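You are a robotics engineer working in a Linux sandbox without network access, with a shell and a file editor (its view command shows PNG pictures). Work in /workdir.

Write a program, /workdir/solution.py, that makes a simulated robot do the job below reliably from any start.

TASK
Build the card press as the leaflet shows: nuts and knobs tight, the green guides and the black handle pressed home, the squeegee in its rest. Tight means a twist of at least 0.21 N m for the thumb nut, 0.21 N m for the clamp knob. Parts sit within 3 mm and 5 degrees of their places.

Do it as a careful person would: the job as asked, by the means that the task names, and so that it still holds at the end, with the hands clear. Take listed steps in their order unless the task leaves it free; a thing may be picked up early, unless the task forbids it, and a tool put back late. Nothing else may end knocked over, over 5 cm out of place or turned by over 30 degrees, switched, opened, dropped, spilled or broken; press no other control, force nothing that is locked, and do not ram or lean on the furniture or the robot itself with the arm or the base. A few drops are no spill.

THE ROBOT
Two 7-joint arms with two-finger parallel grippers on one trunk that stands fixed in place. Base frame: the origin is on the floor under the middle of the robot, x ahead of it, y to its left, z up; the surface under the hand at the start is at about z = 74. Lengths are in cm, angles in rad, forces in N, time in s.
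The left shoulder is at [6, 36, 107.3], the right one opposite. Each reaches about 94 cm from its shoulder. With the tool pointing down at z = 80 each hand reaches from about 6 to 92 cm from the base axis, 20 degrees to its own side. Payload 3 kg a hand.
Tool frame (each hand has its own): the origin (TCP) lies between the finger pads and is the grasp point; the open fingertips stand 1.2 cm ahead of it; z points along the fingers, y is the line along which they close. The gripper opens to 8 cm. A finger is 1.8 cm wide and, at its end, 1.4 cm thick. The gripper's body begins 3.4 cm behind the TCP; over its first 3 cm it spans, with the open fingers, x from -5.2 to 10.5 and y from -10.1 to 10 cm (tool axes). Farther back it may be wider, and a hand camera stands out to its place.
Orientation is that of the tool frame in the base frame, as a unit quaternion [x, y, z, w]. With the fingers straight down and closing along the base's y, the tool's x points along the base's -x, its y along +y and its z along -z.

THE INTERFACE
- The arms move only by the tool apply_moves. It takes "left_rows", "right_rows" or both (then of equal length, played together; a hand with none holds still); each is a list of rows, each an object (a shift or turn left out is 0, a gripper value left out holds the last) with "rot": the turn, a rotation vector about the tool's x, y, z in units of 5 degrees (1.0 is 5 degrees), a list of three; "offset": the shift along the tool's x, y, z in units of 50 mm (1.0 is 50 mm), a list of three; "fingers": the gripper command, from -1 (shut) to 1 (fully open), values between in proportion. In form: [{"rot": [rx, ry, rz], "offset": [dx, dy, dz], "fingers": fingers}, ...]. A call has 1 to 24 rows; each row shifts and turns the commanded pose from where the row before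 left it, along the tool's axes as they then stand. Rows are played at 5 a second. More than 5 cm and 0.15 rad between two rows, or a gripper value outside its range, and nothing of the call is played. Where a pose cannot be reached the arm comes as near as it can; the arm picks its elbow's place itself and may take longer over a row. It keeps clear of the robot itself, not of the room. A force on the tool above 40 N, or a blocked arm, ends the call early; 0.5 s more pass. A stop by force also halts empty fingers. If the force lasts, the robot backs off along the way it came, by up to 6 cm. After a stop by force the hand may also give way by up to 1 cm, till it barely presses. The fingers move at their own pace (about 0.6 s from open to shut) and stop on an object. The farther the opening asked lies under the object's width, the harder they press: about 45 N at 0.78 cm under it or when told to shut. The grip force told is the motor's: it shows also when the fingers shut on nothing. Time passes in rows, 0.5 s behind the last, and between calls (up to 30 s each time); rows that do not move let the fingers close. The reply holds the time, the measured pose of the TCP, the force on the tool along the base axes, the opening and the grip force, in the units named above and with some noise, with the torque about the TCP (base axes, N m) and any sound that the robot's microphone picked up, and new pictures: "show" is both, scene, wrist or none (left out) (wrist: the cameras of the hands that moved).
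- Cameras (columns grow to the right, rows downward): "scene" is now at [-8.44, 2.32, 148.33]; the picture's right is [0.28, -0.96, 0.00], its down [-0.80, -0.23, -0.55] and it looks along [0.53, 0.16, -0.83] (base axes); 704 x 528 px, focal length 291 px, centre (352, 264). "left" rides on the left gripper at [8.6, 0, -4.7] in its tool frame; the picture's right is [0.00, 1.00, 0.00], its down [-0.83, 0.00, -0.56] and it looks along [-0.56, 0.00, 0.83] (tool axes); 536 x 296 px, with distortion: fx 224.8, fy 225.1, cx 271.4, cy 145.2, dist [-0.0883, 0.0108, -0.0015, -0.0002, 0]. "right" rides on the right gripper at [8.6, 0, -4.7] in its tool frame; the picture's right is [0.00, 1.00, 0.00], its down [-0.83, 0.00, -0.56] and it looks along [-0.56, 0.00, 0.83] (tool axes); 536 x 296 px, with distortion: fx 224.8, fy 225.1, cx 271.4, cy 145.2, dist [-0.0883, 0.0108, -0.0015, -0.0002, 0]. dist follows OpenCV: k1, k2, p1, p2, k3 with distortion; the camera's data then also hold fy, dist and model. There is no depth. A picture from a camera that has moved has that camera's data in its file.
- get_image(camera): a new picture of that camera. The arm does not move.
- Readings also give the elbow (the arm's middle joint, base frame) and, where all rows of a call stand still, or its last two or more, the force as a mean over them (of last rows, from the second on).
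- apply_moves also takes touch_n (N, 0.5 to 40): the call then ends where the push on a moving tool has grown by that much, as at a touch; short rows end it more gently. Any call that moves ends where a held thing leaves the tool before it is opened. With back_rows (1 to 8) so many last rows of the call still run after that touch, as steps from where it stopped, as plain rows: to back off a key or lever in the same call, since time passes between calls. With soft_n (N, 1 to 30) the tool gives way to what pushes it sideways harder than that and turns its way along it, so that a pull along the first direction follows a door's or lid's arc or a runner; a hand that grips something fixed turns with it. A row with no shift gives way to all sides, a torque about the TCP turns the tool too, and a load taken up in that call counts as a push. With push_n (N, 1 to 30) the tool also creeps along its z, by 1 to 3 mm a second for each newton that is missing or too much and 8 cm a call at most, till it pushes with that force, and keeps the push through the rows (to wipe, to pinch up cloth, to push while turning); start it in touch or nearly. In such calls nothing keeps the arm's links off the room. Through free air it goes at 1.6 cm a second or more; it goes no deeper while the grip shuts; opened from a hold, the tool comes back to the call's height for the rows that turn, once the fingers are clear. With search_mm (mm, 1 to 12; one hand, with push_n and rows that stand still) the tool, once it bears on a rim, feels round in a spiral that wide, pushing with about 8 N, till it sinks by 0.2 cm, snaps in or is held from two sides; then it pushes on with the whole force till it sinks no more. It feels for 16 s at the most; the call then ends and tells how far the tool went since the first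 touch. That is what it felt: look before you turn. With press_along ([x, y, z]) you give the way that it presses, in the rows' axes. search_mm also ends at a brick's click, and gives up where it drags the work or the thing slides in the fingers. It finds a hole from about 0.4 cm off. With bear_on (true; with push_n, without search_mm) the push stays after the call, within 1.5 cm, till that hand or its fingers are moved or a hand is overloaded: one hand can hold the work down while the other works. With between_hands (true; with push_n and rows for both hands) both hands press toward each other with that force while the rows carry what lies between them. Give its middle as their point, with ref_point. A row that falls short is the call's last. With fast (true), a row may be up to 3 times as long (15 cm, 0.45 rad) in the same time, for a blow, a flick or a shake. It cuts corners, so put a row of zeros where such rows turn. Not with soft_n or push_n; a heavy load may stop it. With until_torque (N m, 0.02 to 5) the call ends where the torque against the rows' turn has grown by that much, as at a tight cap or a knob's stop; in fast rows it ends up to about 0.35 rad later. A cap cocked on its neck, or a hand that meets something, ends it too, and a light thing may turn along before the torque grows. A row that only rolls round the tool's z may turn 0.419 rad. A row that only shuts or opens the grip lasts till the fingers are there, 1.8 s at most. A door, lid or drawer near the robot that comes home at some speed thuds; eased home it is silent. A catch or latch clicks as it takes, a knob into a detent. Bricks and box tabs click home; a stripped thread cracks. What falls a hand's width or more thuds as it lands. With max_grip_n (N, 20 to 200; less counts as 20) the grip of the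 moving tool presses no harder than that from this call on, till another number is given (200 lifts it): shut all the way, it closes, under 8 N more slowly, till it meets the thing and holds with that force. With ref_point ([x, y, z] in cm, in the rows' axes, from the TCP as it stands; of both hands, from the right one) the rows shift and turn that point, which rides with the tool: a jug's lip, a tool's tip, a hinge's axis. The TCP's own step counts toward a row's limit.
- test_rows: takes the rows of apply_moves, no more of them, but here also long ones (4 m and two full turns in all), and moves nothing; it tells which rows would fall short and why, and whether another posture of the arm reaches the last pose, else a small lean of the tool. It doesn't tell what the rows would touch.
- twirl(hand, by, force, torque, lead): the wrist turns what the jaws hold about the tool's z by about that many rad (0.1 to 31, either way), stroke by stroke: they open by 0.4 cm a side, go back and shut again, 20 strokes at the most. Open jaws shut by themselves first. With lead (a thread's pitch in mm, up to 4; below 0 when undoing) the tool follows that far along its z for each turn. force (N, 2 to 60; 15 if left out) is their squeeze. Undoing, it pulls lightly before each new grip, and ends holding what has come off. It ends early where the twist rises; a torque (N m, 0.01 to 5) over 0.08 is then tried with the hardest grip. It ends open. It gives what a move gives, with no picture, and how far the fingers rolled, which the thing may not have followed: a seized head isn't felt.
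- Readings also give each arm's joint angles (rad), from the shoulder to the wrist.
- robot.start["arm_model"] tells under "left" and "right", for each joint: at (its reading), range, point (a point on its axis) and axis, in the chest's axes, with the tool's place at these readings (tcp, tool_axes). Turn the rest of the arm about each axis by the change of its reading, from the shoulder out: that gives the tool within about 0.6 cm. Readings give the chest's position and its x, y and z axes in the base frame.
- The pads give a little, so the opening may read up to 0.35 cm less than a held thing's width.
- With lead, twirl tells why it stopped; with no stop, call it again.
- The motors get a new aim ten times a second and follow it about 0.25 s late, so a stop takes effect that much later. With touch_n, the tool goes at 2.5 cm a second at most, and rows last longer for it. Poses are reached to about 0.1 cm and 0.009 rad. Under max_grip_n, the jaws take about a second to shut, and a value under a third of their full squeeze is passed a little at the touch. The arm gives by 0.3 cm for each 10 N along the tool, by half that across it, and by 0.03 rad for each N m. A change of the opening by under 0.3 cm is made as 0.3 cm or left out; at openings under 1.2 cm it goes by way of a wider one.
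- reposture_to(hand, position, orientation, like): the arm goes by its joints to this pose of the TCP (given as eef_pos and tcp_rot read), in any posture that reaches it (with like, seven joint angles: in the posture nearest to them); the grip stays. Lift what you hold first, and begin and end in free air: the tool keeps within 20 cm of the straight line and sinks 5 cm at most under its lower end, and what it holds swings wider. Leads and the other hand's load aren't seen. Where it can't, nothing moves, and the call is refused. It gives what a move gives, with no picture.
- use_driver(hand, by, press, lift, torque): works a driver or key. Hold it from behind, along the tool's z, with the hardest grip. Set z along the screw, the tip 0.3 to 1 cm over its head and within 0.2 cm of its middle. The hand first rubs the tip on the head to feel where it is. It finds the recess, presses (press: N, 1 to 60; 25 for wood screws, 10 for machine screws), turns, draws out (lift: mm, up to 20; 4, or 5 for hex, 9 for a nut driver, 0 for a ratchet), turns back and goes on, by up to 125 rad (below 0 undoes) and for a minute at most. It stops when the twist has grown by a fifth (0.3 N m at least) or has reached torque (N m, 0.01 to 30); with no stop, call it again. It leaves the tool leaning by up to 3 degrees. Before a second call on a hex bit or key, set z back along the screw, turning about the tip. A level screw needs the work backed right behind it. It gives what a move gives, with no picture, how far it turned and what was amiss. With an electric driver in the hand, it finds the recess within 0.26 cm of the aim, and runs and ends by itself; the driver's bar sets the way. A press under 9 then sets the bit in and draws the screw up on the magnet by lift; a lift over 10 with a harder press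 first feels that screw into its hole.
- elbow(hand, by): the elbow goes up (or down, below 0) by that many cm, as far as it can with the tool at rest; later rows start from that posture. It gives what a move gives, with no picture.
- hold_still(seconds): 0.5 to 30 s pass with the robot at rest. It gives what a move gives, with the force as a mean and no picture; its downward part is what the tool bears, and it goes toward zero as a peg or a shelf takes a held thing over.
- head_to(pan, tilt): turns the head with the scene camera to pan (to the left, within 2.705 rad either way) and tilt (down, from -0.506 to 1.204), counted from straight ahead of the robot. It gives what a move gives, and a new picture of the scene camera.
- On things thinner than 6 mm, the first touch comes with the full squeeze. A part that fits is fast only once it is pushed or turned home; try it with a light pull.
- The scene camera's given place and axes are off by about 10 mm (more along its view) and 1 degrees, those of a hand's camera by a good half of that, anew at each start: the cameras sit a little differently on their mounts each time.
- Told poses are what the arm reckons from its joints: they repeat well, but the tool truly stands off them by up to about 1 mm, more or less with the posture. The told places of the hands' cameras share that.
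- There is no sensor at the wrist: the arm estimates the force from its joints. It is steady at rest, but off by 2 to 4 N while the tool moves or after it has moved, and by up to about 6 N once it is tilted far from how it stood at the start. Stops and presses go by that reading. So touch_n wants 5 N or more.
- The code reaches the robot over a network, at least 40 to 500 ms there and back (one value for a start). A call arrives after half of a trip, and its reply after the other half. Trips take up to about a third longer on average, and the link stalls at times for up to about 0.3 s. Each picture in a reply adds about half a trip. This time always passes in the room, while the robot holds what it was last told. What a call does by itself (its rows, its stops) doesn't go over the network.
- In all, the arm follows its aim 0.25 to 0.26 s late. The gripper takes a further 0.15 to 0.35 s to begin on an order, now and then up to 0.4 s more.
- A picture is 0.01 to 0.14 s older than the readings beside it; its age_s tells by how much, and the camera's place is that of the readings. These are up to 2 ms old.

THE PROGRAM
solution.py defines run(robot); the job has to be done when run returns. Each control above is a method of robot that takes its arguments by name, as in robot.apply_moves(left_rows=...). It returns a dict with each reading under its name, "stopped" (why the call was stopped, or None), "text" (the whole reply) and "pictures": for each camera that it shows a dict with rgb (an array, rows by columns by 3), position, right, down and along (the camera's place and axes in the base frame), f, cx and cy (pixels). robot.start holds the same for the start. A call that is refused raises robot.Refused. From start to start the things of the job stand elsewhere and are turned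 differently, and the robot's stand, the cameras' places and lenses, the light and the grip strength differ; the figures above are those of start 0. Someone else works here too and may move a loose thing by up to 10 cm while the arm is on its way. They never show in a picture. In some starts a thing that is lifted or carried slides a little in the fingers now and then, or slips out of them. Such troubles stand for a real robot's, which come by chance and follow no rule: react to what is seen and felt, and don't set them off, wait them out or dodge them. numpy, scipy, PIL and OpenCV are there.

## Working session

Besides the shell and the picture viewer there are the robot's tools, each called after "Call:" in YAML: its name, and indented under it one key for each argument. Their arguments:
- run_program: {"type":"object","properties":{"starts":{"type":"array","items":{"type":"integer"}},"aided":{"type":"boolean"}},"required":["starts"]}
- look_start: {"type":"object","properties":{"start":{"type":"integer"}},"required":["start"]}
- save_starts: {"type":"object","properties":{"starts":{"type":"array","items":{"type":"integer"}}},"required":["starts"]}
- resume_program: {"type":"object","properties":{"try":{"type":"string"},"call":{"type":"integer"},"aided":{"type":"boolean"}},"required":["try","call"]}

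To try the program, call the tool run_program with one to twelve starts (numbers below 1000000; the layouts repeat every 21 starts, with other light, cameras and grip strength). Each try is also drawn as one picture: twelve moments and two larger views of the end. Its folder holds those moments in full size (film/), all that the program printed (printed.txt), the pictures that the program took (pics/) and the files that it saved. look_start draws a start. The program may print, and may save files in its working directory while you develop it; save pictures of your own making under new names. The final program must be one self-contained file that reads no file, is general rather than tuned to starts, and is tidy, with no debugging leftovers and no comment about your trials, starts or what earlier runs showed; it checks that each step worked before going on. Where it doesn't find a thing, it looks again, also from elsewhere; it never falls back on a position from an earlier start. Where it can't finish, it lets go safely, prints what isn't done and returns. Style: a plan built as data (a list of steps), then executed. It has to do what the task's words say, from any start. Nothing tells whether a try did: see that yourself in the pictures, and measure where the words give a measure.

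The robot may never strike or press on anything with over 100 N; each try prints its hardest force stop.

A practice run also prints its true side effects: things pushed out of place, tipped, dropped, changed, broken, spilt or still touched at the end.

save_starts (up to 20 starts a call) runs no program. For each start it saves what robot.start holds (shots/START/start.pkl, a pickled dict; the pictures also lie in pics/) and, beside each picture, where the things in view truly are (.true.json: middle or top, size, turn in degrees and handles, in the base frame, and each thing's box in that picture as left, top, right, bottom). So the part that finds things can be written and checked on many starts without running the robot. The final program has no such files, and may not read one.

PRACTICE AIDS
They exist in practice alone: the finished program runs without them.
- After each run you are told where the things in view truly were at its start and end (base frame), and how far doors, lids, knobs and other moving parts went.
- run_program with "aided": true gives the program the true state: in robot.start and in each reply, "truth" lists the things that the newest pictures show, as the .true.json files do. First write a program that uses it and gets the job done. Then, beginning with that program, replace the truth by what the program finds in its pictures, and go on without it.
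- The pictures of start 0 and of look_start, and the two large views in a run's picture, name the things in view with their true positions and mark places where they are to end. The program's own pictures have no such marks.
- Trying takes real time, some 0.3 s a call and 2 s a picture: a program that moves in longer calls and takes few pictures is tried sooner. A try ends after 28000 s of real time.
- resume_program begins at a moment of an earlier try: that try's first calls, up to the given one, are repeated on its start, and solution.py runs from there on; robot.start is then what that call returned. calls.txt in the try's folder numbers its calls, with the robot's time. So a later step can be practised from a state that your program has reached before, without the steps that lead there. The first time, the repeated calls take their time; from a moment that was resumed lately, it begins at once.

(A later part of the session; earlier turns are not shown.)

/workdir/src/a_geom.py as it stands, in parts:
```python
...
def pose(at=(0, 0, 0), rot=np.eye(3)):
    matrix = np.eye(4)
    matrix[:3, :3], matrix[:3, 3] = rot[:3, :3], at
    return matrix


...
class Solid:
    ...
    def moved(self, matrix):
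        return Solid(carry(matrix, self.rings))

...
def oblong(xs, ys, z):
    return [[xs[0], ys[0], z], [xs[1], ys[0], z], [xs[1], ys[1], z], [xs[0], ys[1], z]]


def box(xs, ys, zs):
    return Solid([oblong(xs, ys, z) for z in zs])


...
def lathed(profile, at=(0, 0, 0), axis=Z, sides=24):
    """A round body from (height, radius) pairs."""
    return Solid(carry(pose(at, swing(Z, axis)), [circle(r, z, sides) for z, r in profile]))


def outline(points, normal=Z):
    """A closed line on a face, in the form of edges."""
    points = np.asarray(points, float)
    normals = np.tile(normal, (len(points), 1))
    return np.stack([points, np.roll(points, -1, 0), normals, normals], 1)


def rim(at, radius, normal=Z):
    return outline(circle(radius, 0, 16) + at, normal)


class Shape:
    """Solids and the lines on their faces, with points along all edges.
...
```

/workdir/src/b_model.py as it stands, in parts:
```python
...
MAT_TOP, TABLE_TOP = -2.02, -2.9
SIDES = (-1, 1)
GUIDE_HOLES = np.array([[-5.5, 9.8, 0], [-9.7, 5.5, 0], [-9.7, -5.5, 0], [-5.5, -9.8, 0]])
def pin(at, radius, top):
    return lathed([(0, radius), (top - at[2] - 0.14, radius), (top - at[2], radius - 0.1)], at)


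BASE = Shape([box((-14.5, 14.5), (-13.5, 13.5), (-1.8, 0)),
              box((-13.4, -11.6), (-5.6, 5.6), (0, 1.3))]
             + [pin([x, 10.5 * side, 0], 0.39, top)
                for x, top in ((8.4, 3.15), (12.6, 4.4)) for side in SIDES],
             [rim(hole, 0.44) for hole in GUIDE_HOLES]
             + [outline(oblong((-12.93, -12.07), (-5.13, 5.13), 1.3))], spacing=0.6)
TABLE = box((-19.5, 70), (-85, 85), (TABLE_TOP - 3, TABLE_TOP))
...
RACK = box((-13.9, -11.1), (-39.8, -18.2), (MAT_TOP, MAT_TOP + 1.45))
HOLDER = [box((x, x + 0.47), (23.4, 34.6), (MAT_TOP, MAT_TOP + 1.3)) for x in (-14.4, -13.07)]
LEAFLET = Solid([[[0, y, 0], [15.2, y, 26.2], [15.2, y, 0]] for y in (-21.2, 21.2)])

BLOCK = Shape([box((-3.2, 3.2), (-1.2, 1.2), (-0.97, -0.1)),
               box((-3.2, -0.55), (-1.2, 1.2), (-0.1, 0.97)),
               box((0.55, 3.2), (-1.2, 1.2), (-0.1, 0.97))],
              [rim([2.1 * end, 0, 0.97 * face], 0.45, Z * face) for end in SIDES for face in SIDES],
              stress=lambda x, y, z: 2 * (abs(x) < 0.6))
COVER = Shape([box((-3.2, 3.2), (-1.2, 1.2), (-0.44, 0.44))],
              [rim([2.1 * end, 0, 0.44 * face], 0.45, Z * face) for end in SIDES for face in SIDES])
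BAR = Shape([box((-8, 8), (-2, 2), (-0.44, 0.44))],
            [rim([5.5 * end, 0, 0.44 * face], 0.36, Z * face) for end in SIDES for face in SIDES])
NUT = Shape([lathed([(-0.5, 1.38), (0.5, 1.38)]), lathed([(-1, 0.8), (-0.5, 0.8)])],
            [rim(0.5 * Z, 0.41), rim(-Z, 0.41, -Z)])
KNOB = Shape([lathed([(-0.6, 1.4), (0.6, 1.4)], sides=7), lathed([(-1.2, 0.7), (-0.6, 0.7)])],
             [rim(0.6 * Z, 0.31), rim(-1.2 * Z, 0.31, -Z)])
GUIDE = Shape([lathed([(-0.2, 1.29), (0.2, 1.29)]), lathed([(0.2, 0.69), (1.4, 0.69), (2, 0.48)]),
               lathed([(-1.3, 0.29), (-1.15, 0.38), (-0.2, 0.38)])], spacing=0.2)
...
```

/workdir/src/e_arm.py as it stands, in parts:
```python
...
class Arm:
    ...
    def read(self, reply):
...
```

View /workdir/runs/015_start0/film.png

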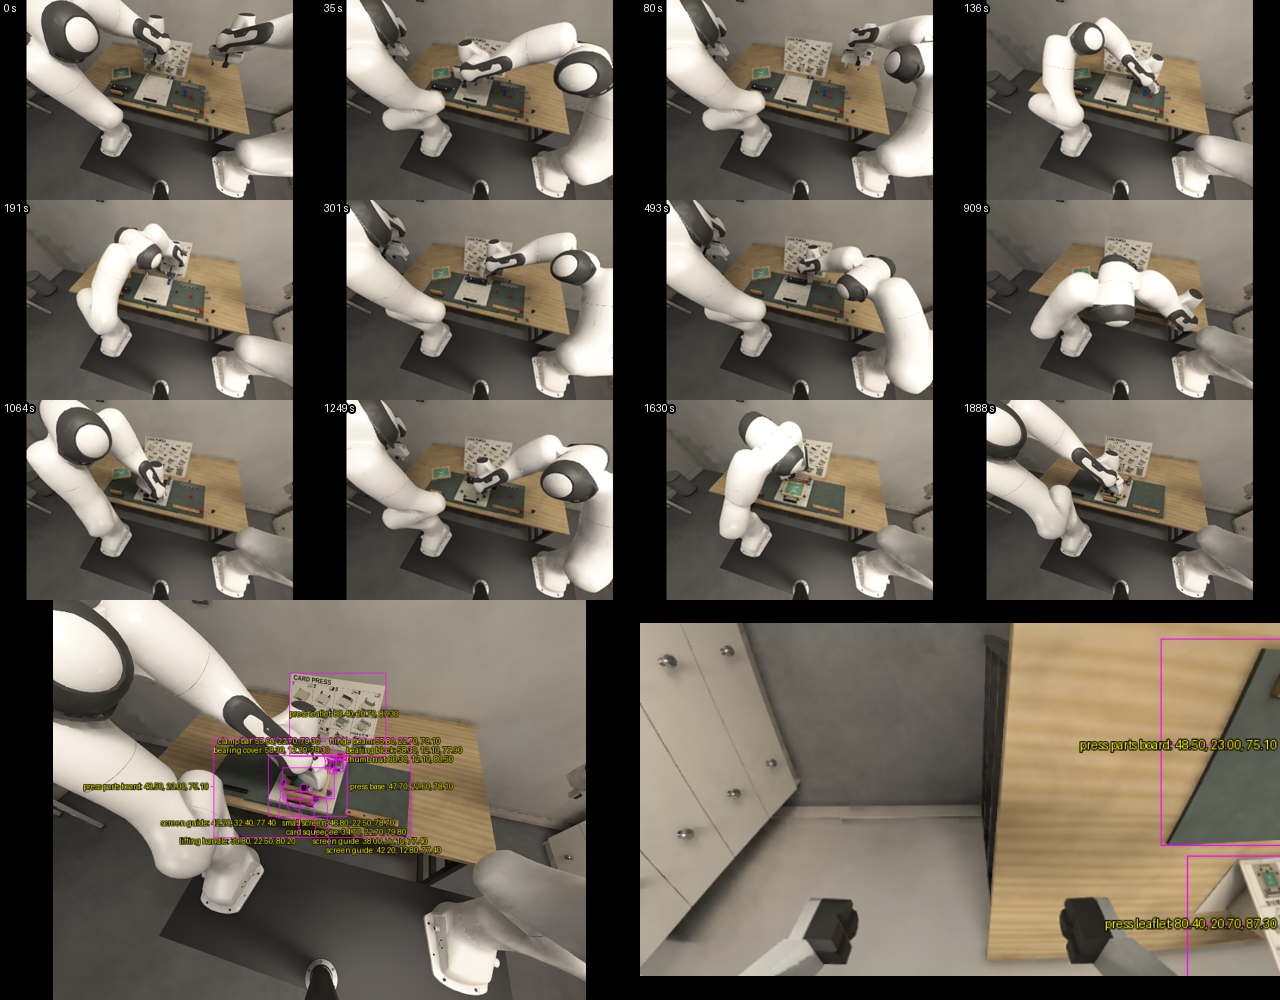

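View /workdir/v/l0.png

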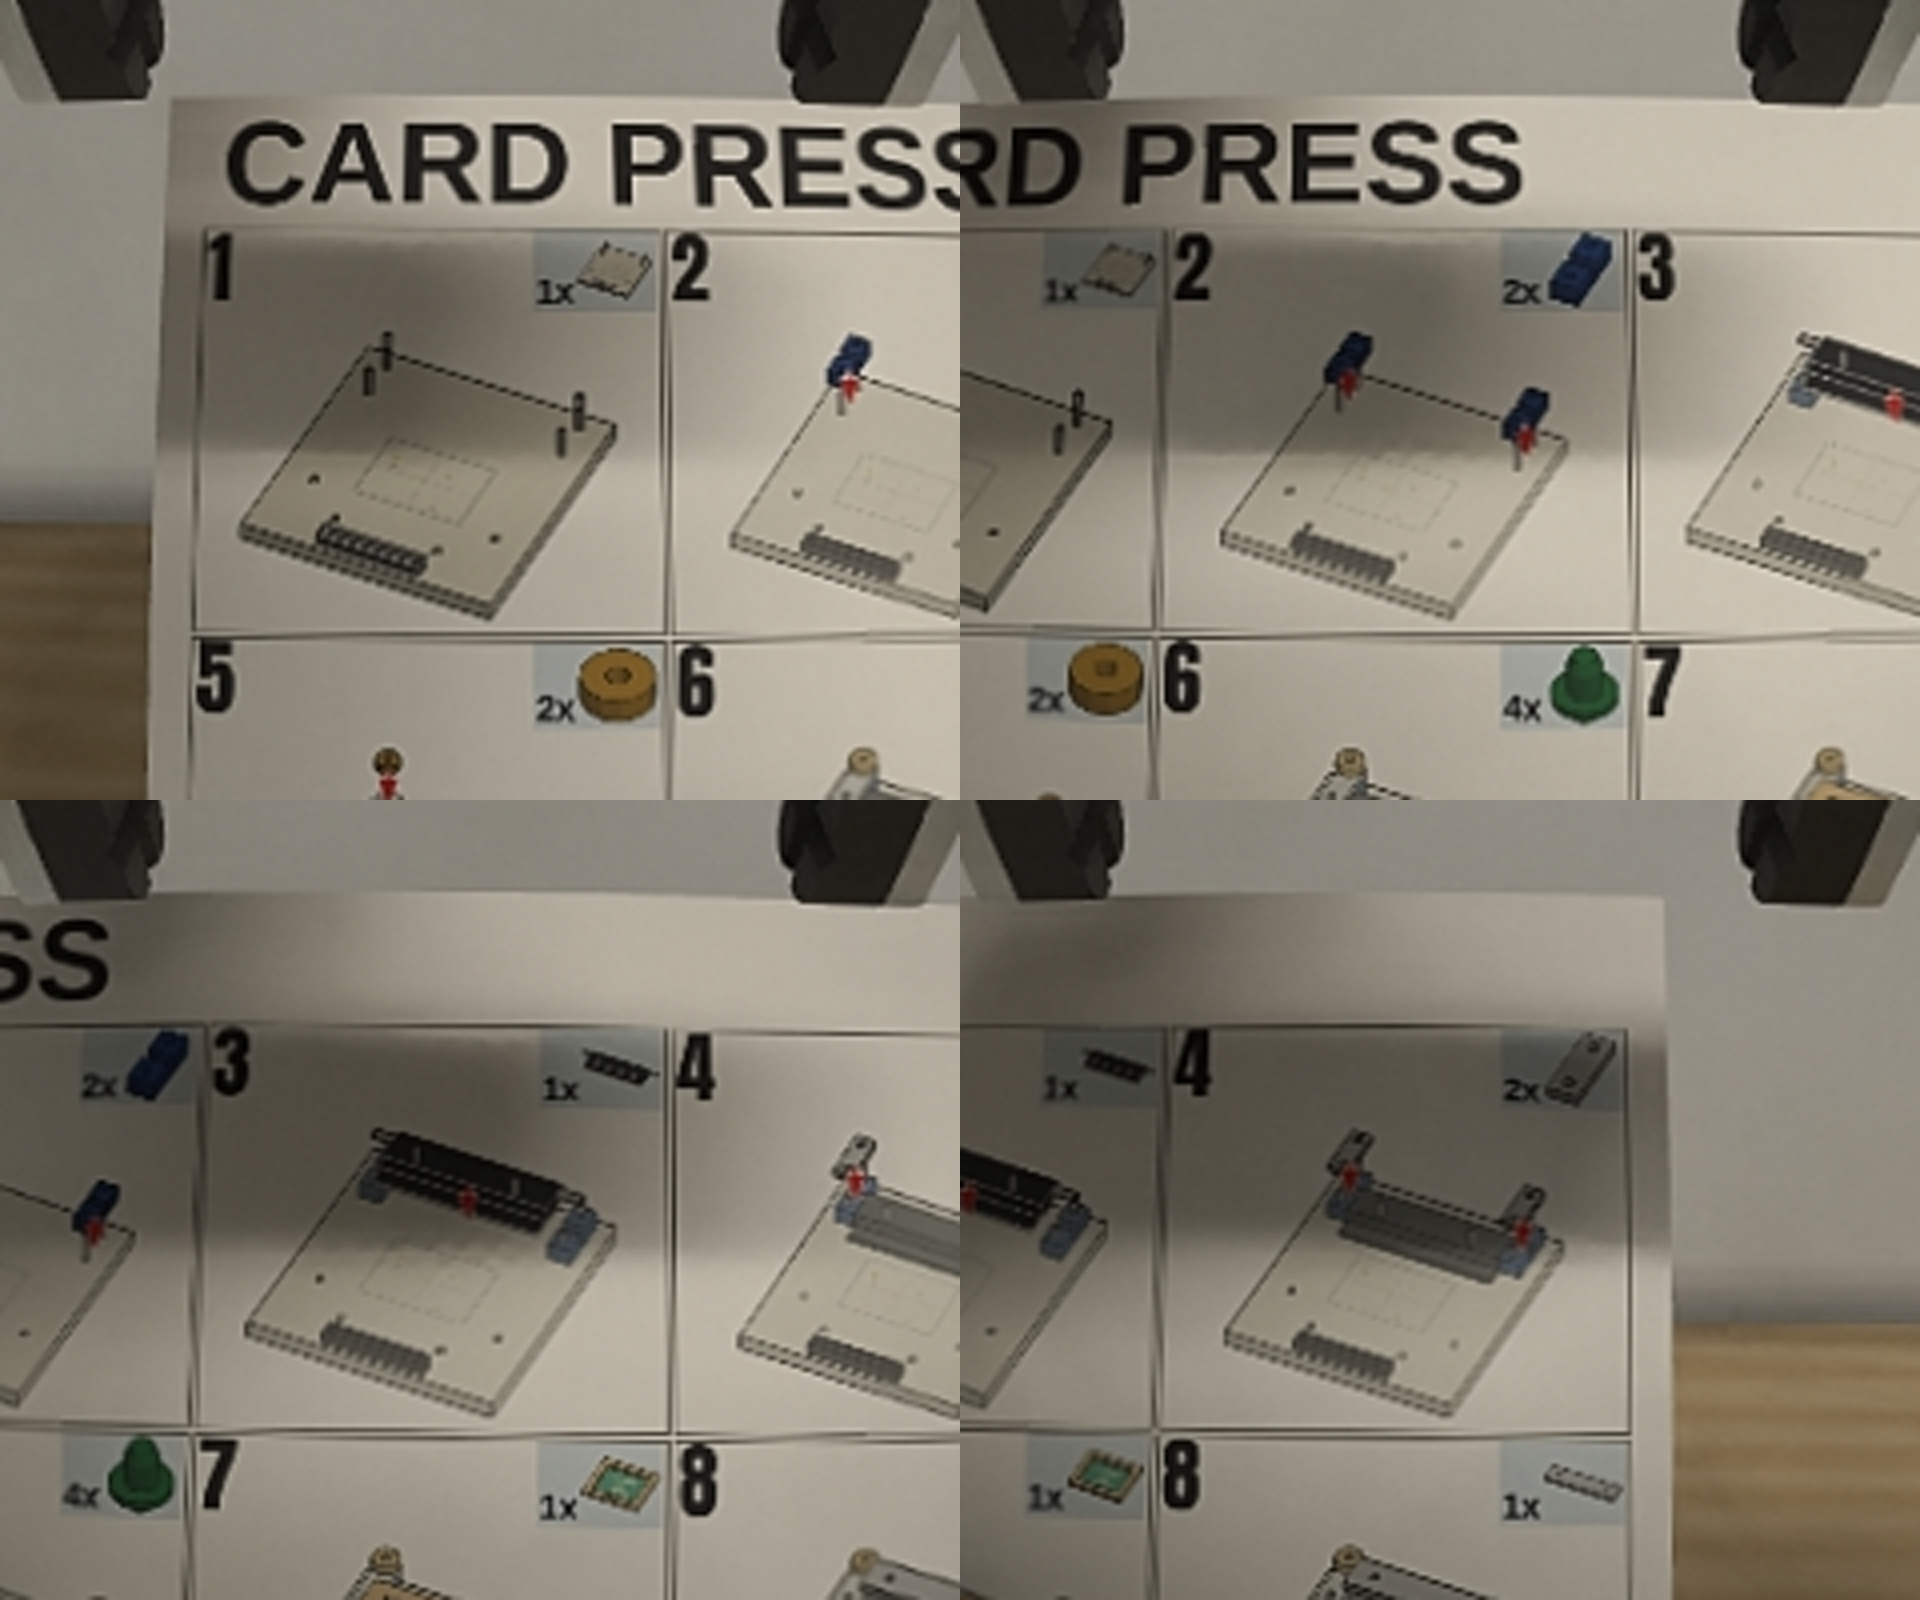

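```bash
cd /workdir; sed -n 950,1006p runs/015_start0/log.txt | cut -c1-260; ls v | tail -30
```

```text
[598 1817 2587]     l 8 {'width': 8}  [36.38 52.04 86.06] e [-0.1   0.07 -0.  ] [-0.   0.1 -0. ] F [-2. -1.  0.] T [ 0.18 -0.17  0.2 ] w 8.01 0
[599 1818 2588]     l 1  v191 [36.42 52.   86.07] e [-0.05  0.03  0.  ] [ 0.2  0.1 -0.2] F [-2. -1.  0.] T [ 0.11 -0.1   0.17] w 8.01 0
[600 1823 2591]     l 24 {'width': 8}  [34.11 51.57 86.08] e [ 0.02 -0.02  0.02] [ 0.2 -0.1  0.1] F [-1.  0.  0.] T [ 0.05 -0.09  0.18] w 8.01 0
[601 1824 2592]     l 4 {'width': 8}  [33.83 51.54 86.06] e [ 0.06  0.01 -0.  ] [ 0.3 -0.  -0.1] F [-2. -0.  0.] T [0.04 0.04 0.18] w 8.01 0
[602 1825 2593]     l 1  v192 [33.82 51.5  86.08] e [ 0.05 -0.03  0.01] [ 0.3 -0.1 -0.2] F [-2. -1.  0.] T [0.02 0.05 0.18] w 8.01 0
[602 1825 2593] measure squeegee 0.68 [0.7  0.66] [34.98 51.99 78.59] tilt 0.7/-177 yaw 0.1 moved [-0.07  0.    0.04] mid [34.99 51.99 77.81]
[602 1825 2593] plan squeegee [34.98 51.99 78.59] tilt 0.7/-177 yaw 0.1 -> left cost 2.8 direct 2.2 grasp [0.  0.  1.3] off 0 w 1.5 tooltilt 1 yaw 90
[603 1828 2596]     l 12 {'width': 2.92}  [34.96 52.04 83.07] e [ 0.04  0.05 -0.02] [-0.   0.1  0.1] F [-2. -0.  1.] T [-0.02 -0.32  0.1 ] w 2.88 0
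[604 1829 2596]     l 1  v193 [34.95 52.02 83.09] e [0.03 0.04 0.  ] [ 0.  0. -0.] F [-3. -1.  1.] T [-0.01 -0.33  0.09] w 2.88 0
[604 1829 2596] measure squeegee 0.67 [0.71 0.64 0.65] [34.98 51.98 78.59] tilt 0.3/-174 yaw 0.0 moved [-0.   -0.    0.01] mid [34.99 51.98 77.82]
[604 1829 2596] follow [-0.   -0.    0.01  0.    0.39 -0.07]
[605 1830 2597]     l 2   [34.96 51.94 82.41] e [ 0.   -0.04  0.02] [-0.2  0.  -0. ] F [-2.  1.  2.] T [-0.09 -0.08  0.24] w 2.88 0
[606 1832 2598]     l 6 {'touch_n': 8}  [34.97 51.98 79.85] e [-0.   -0.   -0.04] [-0.2  0.  -0. ] F [-3. -1.  1.] T [ 0.03 -0.24  0.34] w 2.88 0
[607 1833 2601]     l 1 {'max_grip_n': 200, 'width': 0}  [34.96 51.97 79.84] e [-0.01 -0.01 -0.05] [-0.2  0.2 -0. ] F [-3. -1.  1.] T [ 0.04 -0.27  0.35] w 1.59 45
[608 1835 2603]     l 3   [34.97 51.98 82.9 ] e [-0.   -0.    0.01] [-0.2  0.2  0.1] F [-2.  1. -2.] T [-0.23 -0.32  0.05] w 1.59 45
[609 1835 2604]     l 1  v194 [34.98 51.98 82.92] e [0.01 0.   0.03] [-0.2  0.1  0. ] F [-2.  1. -2.] T [-0.22 -0.33  0.05] w 1.59 45
[609 1835 2604] grip squeegee [0.71 0.75 0.75] [-0.03  0.02  1.25] change [-0.03  0.02 -0.  ] [0.1 0.5 0. ]
[610 1841 2611]     l 24   [35.11 22.66 85.71] e [-0.07  0.02 -0.04] [-0.  -0.   0.5] F [-3. -0. -0.] T [-0.04 -0.23  0.16] w 1.59 45
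[611 1842 2612]     l 1   [35.2  22.69 84.13] e [ 0.02  0.05 -0.05] [-0. -0. -0.] F [-2.  0.  1.] T [ 0.14 -0.26  0.3 ] w 1.59 45
[612 1843 2614]     l 1  v195 [35.17 22.69 84.09] e [-0.01  0.05 -0.09] [ 0.1  0.  -0.1] F [-2.  0.  0.] T [-0.01 -0.26  0.32] w 1.59 44
[612 1843 2614] grip squeegee [0.65 0.69 0.67] [-0.06  0.01  1.25] change [-0.02 -0.01 -0.  ] [ 0.2 -0.1  0.1]
[612 1843 2614] track 0.71 0.7 [ 0.01  0.02 -0.    0.   -0.   -0.  ]
[613 1844 2615]     l 2   [35.17 22.72 83.23] e [-0.02  0.04 -0.03] [ 0.  -0.2  0. ] F [-2.  0.  1.] T [-0.03 -0.01  0.18] w 1.59 45
[614 1845 2617]     l 6 {'touch_n': 9}  [35.16 22.66 82.94] e [-0.03 -0.02  1.08] [ 0.  -0.2  0. ] F [-2. -1.  2.] T [ 0.18 -0.06  0.44] w 1.59 45 stopped in row 3 (left hand): the force on the tool changed by as much as was asked; the commanded pose now lies 
[614 1845 2617] inserted [ 0.03  0.02  1.08 -0.    0.18  0.02]
[615 1857 2653]     l 5 {'push_n': 10, 'search_mm': 3} v196 [34.75 22.7  81.67] e [-0.41  0.04 -1.27] [-1.2  1.   0.1] F [-1.  2.  0.] T [-0.09  0.01  0.06] w 1.59 45 the left tool went since the first touch: [-0.47, 0.03, -1.26] stops so far: 1, the hardest a
[615 1857 2653] searched [ 0.46  0.01 -0.19  1.16 -0.84  0.11]
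[616 1858 2656]     l 1 {'width': 2.59}  [34.78 22.72 81.66] e [ 0.03  0.02 -0.01] [-0.1 -0.   0.1] F [-2.  2.  0.] T [-0.14 -0.09  0.33] w 2.61 0 stops so far: 1, the hardest at 47 N
[617 1859 2659]     l 3   [34.76 22.71 84.67] e [-0.01  0.01 -0.  ] [-0.1 -0.   0.1] F [-1. -0. -0.] T [ 0.18 -0.05  0.2 ] w 2.61 0 stops so far: 1, the hardest at 47 N
[618 1862 2664]     l 11 {'width': 8}  [35.93 23.39 87.95] e [0.05 0.02 0.01] [-0.1  0.1  0.1] F [-3.  1. -0.] T [-0.12 -0.34  0.09] w 8.01 0 stops so far: 1, the hardest at 47 N
[619 1863 2665]     l 1  v197 [35.93 23.42 87.9 ] e [ 0.05  0.05 -0.03] [-0.   0.   0.1] F [-3.  1. -0.] T [-0.02 -0.43  0.12] w 8.01 0 stops so far: 1, the hardest at 47 N
[620 1868 2669]     l 23 {'width': 8}  [33.44 22.26 87.9 ] e [ 0.06  0.   -0.04] [ 0.  -0.2  0. ] F [-1.  0.  0.] T [ 0.09 -0.05  0.23] w 8.01 0 stops so far: 1, the hardest at 47 N
[621 1869 2670]     l 1  v198 [33.46 22.24 87.92] e [ 0.07 -0.01 -0.02] [-0.  -0.1 -0.1] F [-1.  0.  0.] T [ 0.04 -0.06  0.17] w 8.01 0 stops so far: 1, the hardest at 47 N
[621 1869 2670] track 0.75 0.73 [ 0.02 -0.02  0.01 -0.    0.   -0.09]
[621 1869 2670] measure squeegee 0.34 [0.71 0.66] [34.97 22.75 80.66] tilt 8.7/180 yaw -179.7 moved [0.23 0.14 0.24] mid [35.09 22.75 79.89]
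[621 1869 2670] RESULT squeegee [-0.26  0.13  0.04 -0.03 -8.68  0.38] [34.7, 22.7, 79.8]
[621 1869 2670] SETBACK the squeegee does not sit in its place
[621 1869 2670] plan squeegee [34.97 22.75 80.66] tilt 8.7/180 yaw -179.7 -> left cost inf direct inf grasp [-0.    0.19  1.23] off 40 w 1.5 tooltilt 41 yaw 98
[621 1869 2670] plan squeegee [34.97 22.75 80.66] tilt 8.7/180 yaw -179.7 -> left cost inf direct inf grasp [-0.    0.19  1.23] off 40 w 1.5 tooltilt 41 yaw 98
[622 1875 2674]     l 24 {'width': 8}  [35.99 22.37 88.12] e [ 0.02  0.02 -0.02] [-0.1  0.1 -0.3] F [-4.  1.  1.] T [-0.22 -0.37  0.17] w 8.01 0 stops so far: 1, the hardest at 47 N
[623 1876 2675]     l 5 {'width': 8}  [36.43 22.37 88.14] e [ 0.01  0.   -0.04] [ 0.1 -0.1 -0.2] F [-3.  0. -0.] T [-0.2  -0.14  0.25] w 8.01 0 stops so far: 1, the hardest at 47 N
[624 1878 2676]     l elbow {'by': 20}  [36.4  22.41 88.19] e [-0.02  0.04  0.01] [ 0.1 -0.2 -0. ] F [-2.  0. -1.] T [-0.02 -0.13  0.06] w 8.01 0 left hand out of reach, approached as far as the arm can: row 1 stops so far: 1, the hardest at 47 N
[625 1879 2677]     l 1  v199 [36.41 22.42 88.2 ] e [0.01 0.01 0.01] [-0. -0.  0.] F [-2.  0. -1.] T [-0.05 -0.11  0.03] w 8.01 0 stops so far: 1, the hardest at 47 N
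[626 1882 2678]     l 9 {'width': 8}  [36.23 23.53 88.17] e [-0.01  0.   -0.01] [-0.1 -0.   0.2] F [-2.  0. -0.] T [-0.07 -0.19  0.15] w 8.01 0 stops so far: 1, the hardest at 47 N
[627 1882 2679]     l 1  v200 [36.25 23.54 88.18] e [ 0.01  0.01 -0.  ] [-0.1 -0.1 -0. ] F [-2.  0. -0.] T [-0.07 -0.18  0.16] w 8.01 0 stops so far: 1, the hardest at 47 N
[627 1882 2679] measure squeegee 0.34 [0.6  0.72] [35.15 22.75 80.85] tilt 6.9/-169 yaw 178.6 moved [ 0.18 -0.    0.19] mid [35.24 22.77 80.08]
[627 1882 2679] plan squeegee [35.15 22.75 80.85] tilt 6.9/-169 yaw 178.6 -> left cost inf direct inf grasp [-0.    0.19  1.23] off 40 w 1.5 tooltilt 42 yaw 95
[627 1882 2679] SETBACK the fingers cannot get at the squeegee
[627 1882 2680] plan squeegee [35.15 22.75 80.85] tilt 6.9/-169 yaw 178.6 -> left cost inf direct inf grasp [-0.    0.19  1.23] off 40 w 1.5 tooltilt 42 yaw 95
[627 1882 2680] plan squeegee [35.15 22.75 80.85] tilt 6.9/-169 yaw 178.6 -> left cost inf direct inf grasp [-0.    0.19  1.23] off 40 w 1.5 tooltilt 42 yaw 95
[628 1884 2680]     l 1 {'width': 8}  [36.43 23.58 88.39] e [0.03 0.04 0.02] [-0.1 -0.2 -0.1] F [-2.  0. -0.] T [ 0.01 -0.3   0.23] w 8.01 0 stops so far: 1, the hardest at 47 N
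[629 1884 2681]     l 1  v201 [36.39 23.58 88.33] e [-0.01  0.04 -0.04] [-0.1 -0.1 -0. ] F [-2.  0.  0.] T [-0.03 -0.2   0.25] w 8.01 0 stops so far: 1, the hardest at 47 N
[630 1887 2683]     l 9 {'width': 8}  [36.57 22.4  88.33] e [-0.01  0.02 -0.04] [-0.1  0.  -0. ] F [-2.  1.  1.] T [-0.14 -0.3   0.16] w 8.01 0 stops so far: 1, the hardest at 47 N
[631 1888 2684]     l 1  v202 [36.59 22.4  88.35] e [ 0.01  0.02 -0.02] [-0.1  0.   0. ] F [-2.  1.  1.] T [-0.11 -0.3   0.17] w 8.01 0 stops so far: 1, the hardest at 47 N
[631 1888 2684] measure squeegee 0.35 [0.63 0.75] [33.92 22.71 79.95] tilt 1.8/-27 yaw 179.6 moved [-1.23 -0.04 -0.9 ] mid [33.9  22.72 79.18]
[631 1888 2684] plan squeegee [33.92 22.71 79.95] tilt 1.8/-27 yaw 179.6 -> left cost inf direct inf grasp [-0.    0.19  1.23] off 40 w 1.5 tooltilt 41 yaw 88
[631 1888 2684] SETBACK the fingers cannot get at the squeegee
a.png
all0.png
all1.png
all2.png
all3.png
b.png
c.png
l0.png
l1.png
l2.png
layout0.pkl
layout1.pkl
layout10.pkl
layout11.pkl
layout13.pkl
layout14.pkl
layout15.pkl
layout16.pkl
layout18.pkl
layout19.pkl
layout2.pkl
layout20.pkl
layout3.pkl
layout4.pkl
layout5.pkl
layout6.pkl
layout7.pkl
layout8.pkl
layout9.pkl
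```

```bash
cd /workdir/src && python3 - <<'E'
import re
s = open('b_model.py').read()
def rep(a, b):
    global s
    assert a in s, a
    s = s.replace(a, b)
rep('''BASE = Shape([box((-14.5, 14.5), (-13.5, 13.5), (-1.8, 0)),
              box((-13.4, -11.6), (-5.6, 5.6), (0, 1.3))]
             + [pin([x, 10.5 * side, 0], 0.39, top)
                for x, top in ((8.4, 3.15), (12.6, 4.4)) for side in SIDES],
             [rim(hole, 0.44) for hole in GUIDE_HOLES]
             + [outline(oblong((-12.93, -12.07), (-5.13, 5.13), 1.3))], spacing=0.6)''',
'''def slot(at):
    """The four walls of a stand for the squeegee."""
    walls = [box((0.41 * side, 0.88 * side), (-5.58, 5.58), (0, 1.28)) for side in SIDES]
    walls += [box((-0.41, 0.41), (5.12 * side, 5.58 * side), (0, 1.28)) for side in SIDES]
    return [wall.moved(pose(at)) for wall in walls]


BASE = Shape([box((-14.5, 14.5), (-13.5, 13.5), (-1.8, 0)), *slot([-13, 0, 0]),
              *(pin([x, 10.5 * side, 0], 0.39, top) for x, top in ((8.4, 3.15), (12.6, 4.4)) for side in SIDES)],
             [rim(hole, 0.44) for hole in GUIDE_HOLES], spacing=0.6)''')
rep('HOLDER = [box((x, x + 0.47), (23.4, 34.6), (MAT_TOP, MAT_TOP + 1.3)) for x in (-14.4, -13.07)]', 'HOLDER = slot([-13.5, 29, MAT_TOP])')
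rep('''BLOCK = Shape([box((-3.2, 3.2), (-1.2, 1.2), (-0.97, -0.1)),
               box((-3.2, -0.55), (-1.2, 1.2), (-0.1, 0.97)),
               box((0.55, 3.2), (-1.2, 1.2), (-0.1, 0.97))],
              [rim([2.1 * end, 0, 0.97 * face], 0.45, Z * face)''', '''BLOCK = Shape([box((-3.18, 3.18), (-1.18, 1.18), (-0.97, -0.1)),
               box((-3.18, -0.56), (-1.18, 1.18), (-0.1, 0.97)),
               box((0.56, 3.18), (-1.18, 1.18), (-0.1, 0.97))],
              [rim([2.1 * end, 0, 0.97 * face], 0.46, Z * face)''')
rep('''COVER = Shape([box((-3.2, 3.2), (-1.2, 1.2), (-0.44, 0.44))],
              [rim([2.1 * end, 0, 0.44 * face], 0.45,''', '''COVER = Shape([box((-3.19, 3.19), (-1.2, 1.2), (-0.41, 0.41))],
              [rim([2.1 * end, 0, 0.41 * face], 0.46,''')
rep('''BAR = Shape([box((-8, 8), (-2, 2), (-0.44, 0.44))],
            [rim([5.5 * end, 0, 0.44 * face], 0.36,''', '''BAR = Shape([box((-8, 8), (-2, 2), (-0.4, 0.4))],
            [rim([5.5 * end, 0, 0.4 * face], 0.38,''')
rep('''lathed([(-1, 0.8), (-0.5, 0.8)])],
            [rim(0.5 * Z, 0.41), rim(-Z, 0.41, -Z)])''', '''lathed([(-1, 0.82), (-0.5, 0.82)])],
            [rim(0.5 * Z, 0.44), rim(-Z, 0.44, -Z)])''')
rep('''lathed([(-1.2, 0.7), (-0.6, 0.7)])],
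             [rim(0.6 * Z, 0.31), rim(-1.2 * Z, 0.31, -Z)])''', '''lathed([(-1.2, 0.75), (-0.6, 0.75)])],
             [rim(0.6 * Z, 0.32), rim(-1.2 * Z, 0.32, -Z)])''')
rep('lathed([(0.2, 0.69), (1.4, 0.69), (2, 0.48)])', 'lathed([(0.2, 0.7), (1.4, 0.7), (2, 0.5)])')
open('b_model.py', 'w').write(s)
E
cd ..; grep -h "RESULT" runs/015_start0/log.txt runs/015_start10/log.txt| cut -c1-150; for k in 4 11 13; do grep -B14 "no room" runs/015_start$k/log.txt | grep -v "^\S* \S* \S*     " | cut -c1-220; echo; done
```

```text
[89 172 227] RESULT block [-0.03  0.    0.03  1.09 -0.04 -0.2 ] [59.0, 12.5, 77.9]
[111 212 274] RESULT block [ 0.04  0.08  0.    0.85 -0.18  0.19] [59.0, 33.6, 77.9]
[136 260 323] RESULT beam [ 0.04  0.09 -0.02  0.12 -0.72  0.02] [56.7, 23.1, 79.1]
[158 302 362] RESULT cover [0.03 0.04 0.03 0.43 0.03 0.1 ] [59.0, 12.6, 79.3]
[181 350 405] RESULT cover [-0.03 -0.01  0.02 -0.74 -0.32  0.36] [58.9, 33.5, 79.3]
[209 563 778] RESULT nut [ 0.01 -0.01  0.03  0.4   0.62 -0.  ] [61.0, 12.4, 80.5]
[238 814 1187] RESULT nut [ 0.02 -0.    0.03 -0.38  0.09 -0.  ] [61.0, 33.5, 80.5]
[281 899 1281] RESULT guide [-0.   -0.01  0.04  0.21  0.04 -0.  ] [42.8, 32.8, 77.4]
[325 988 1374] RESULT guide [-0.06 -0.    0.06  0.54 -0.26  0.  ] [38.6, 28.5, 77.4]
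[369 1072 1471] RESULT guide [ 0.    0.01  0.03  0.16 -0.18 -0.  ] [38.6, 17.5, 77.4]
[431 1199 1603] RESULT guide [ 0.52  0.01  0.03 -0.06  0.32  0.  ] [42.8, 13.2, 77.4]
[457 1254 1697] RESULT guide [ 0.   -0.02  0.04 -0.09  0.05 -0.  ] [42.2, 12.8, 77.4]
[483 1302 1743] RESULT screen [ 0.23 -0.01 -0.05  0.01  0.08  0.05] [47.0, 22.6, 78.7]
[508 1344 1784] RESULT bar [-0.   -0.01  0.02 -0.43 -0.15  0.13] [55.7, 22.7, 79.3]
[539 1557 2155] RESULT knob [-0.04 -0.04  0.06 -0.25 -0.45 13.85] [55.7, 17.1, 80.7]
[568 1756 2510] RESULT knob [  0.05  -0.05   0.06   0.06  -0.16 -21.01] [55.7, 28.2, 80.7]
[597 1814 2585] RESULT handle [-0.14 -0.21  0.09 -0.66  0.1  -0.  ] None
[621 1869 2670] RESULT squeegee [-0.26  0.13  0.04 -0.03 -8.68  0.38] [34.7, 22.7, 79.8]
[87 190 240] RESULT block [-0.05 -0.   -0.01  0.18 -0.03 -0.08] [53.9, 12.5, 77.9]
[114 261 326] RESULT block [ 0.09  0.11  0.08  1.11 -0.03 -0.2 ] [54.1, 33.6, 77.9]
[135 307 374] RESULT beam [ 0.03  0.07  0.06  0.14 -0.98 -0.09] [51.6, 23.0, 79.1]
[157 353 424] RESULT cover [-0.1  -0.09  0.1  -1.12  0.36 -0.5 ] [53.9, 12.5, 79.3]
[178 397 474] RESULT cover [ 0.08 -0.02  0.08  2.21 -0.18 -0.42] [54.0, 33.5, 79.3]
[205 625 945] RESULT nut [-0.01  0.02  0.02 -0.01 -0.04 -0.  ] [56.1, 12.5, 80.5]
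[235 860 1351] RESULT nut [ 0.03  0.03  0.09 -0.85 -0.06  0.  ] [56.0, 33.5, 80.5]
[281 969 1466] RESULT guide [-0.02 -0.    0.03 -0.06  0.01 -0.  ] [37.9, 32.8, 77.4]
[328 1075 1578] RESULT guide [-0.01 -0.    0.06  0.12 -0.2  -0.  ] [33.7, 28.5, 77.4]
[373 1182 1692] RESULT guide [-0.01  0.02  0.05  0.02 -0.25  0.  ] [33.8, 17.5, 77.4]
[417 1280 1806] RESULT guide [ 0.52  0.01  0.04  0.04 -0.12  0.  ] [38.0, 13.2, 77.4]
[236 884 1479] measure guide 0.51 [0.53 0.48] [42.53 -2.   76.32] tilt 113.3/-6 yaw -166.9 moved [-0.05  0.23  0.06] mid [42.85 -2.03 76.18]
[236 884 1479] plan guide [42.53 -2.   76.32] tilt 113.3/-6 yaw -166.9 -> right cost 25.3 direct inf grasp [-0.49  0.    0.09] off 80 w 2.6 tooltilt 33 yaw -6
[239 893 1486] measure guide 0.45 [0.55 0.46 0.35] [42.55 -2.01 76.32] tilt 113.6/-7 yaw 171.5 moved [ 0.02 -0.01  0.  ] mid [42.87 -2.05 76.18]
[239 893 1486] follow [-0.01 -0.01  0.02  0.68  0.43  0.  ]
[244 900 1496] grip guide [0.59 0.6  0.6 ] [-0.02 -0.01  0.44] change [-0.08 -0.03 -0.  ] [ 0.   0.3 -0.2]
[244 900 1496] SETBACK there is no room to set the guide down

[376 1031 1505] measure guide 0.64 [0.61 0.66] [46.36 -0.96 76.26] tilt 114.3/-62 yaw 134.3 moved [0.06 0.05 0.06] mid [46.51 -1.24 76.11]
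[376 1031 1505] plan guide [46.36 -0.96 76.26] tilt 114.3/-62 yaw 134.3 -> left cost 25.2 direct inf grasp [-0.47  0.    0.17] off 70 w 2.6 tooltilt 44 yaw -62
[378 1035 1509] measure guide 0.56 [0.55 0.69 0.43] [46.37 -0.98 76.25] tilt 114.3/-62 yaw 136.9 moved [ 0.01 -0.02 -0.01] mid [46.52 -1.26 76.11]
[378 1035 1509] follow [-0.    0.    0.02 -0.07  0.06 -0.  ]
[383 1041 1515] grip guide [0.58 0.59 0.6 ] [-0.16  0.03  0.48] change [-0.11  0.   -0.  ] [-0.2 -0.1  0.5]
[383 1041 1515] SETBACK there is no room to set the guide down

[375 1160 1497] measure guide 0.5 [0.55 0.45] [50.85 -9.8  76.13] tilt 112.9/170 yaw 5.1 moved [ 0.04  0.01 -0.06] mid [50.53 -9.75 75.99]
[375 1160 1497] plan guide [50.85 -9.8  76.13] tilt 112.9/170 yaw 5.1 -> left cost 25.8 direct inf grasp [-0.49  0.    0.09] off 80 w 2.6 tooltilt 33 yaw 170
[378 1167 1502] measure guide 0.49 [0.56 0.44 0.48] [50.84 -9.81 76.14] tilt 112.8/170 yaw 5.3 moved [-0.   -0.    0.01] mid [50.53 -9.75 76.  ]
[378 1167 1502] follow [-0.01  0.    0.    0.21 -0.02 -0.  ]
[383 1174 1510] grip guide [0.39 0.46 0.44] [0.02 0.01 0.53] change [ 0.02  0.   -0.  ] [-0.1  0.2  0.3]
[383 1174 1510] SETBACK there is no room to set the guide down
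```

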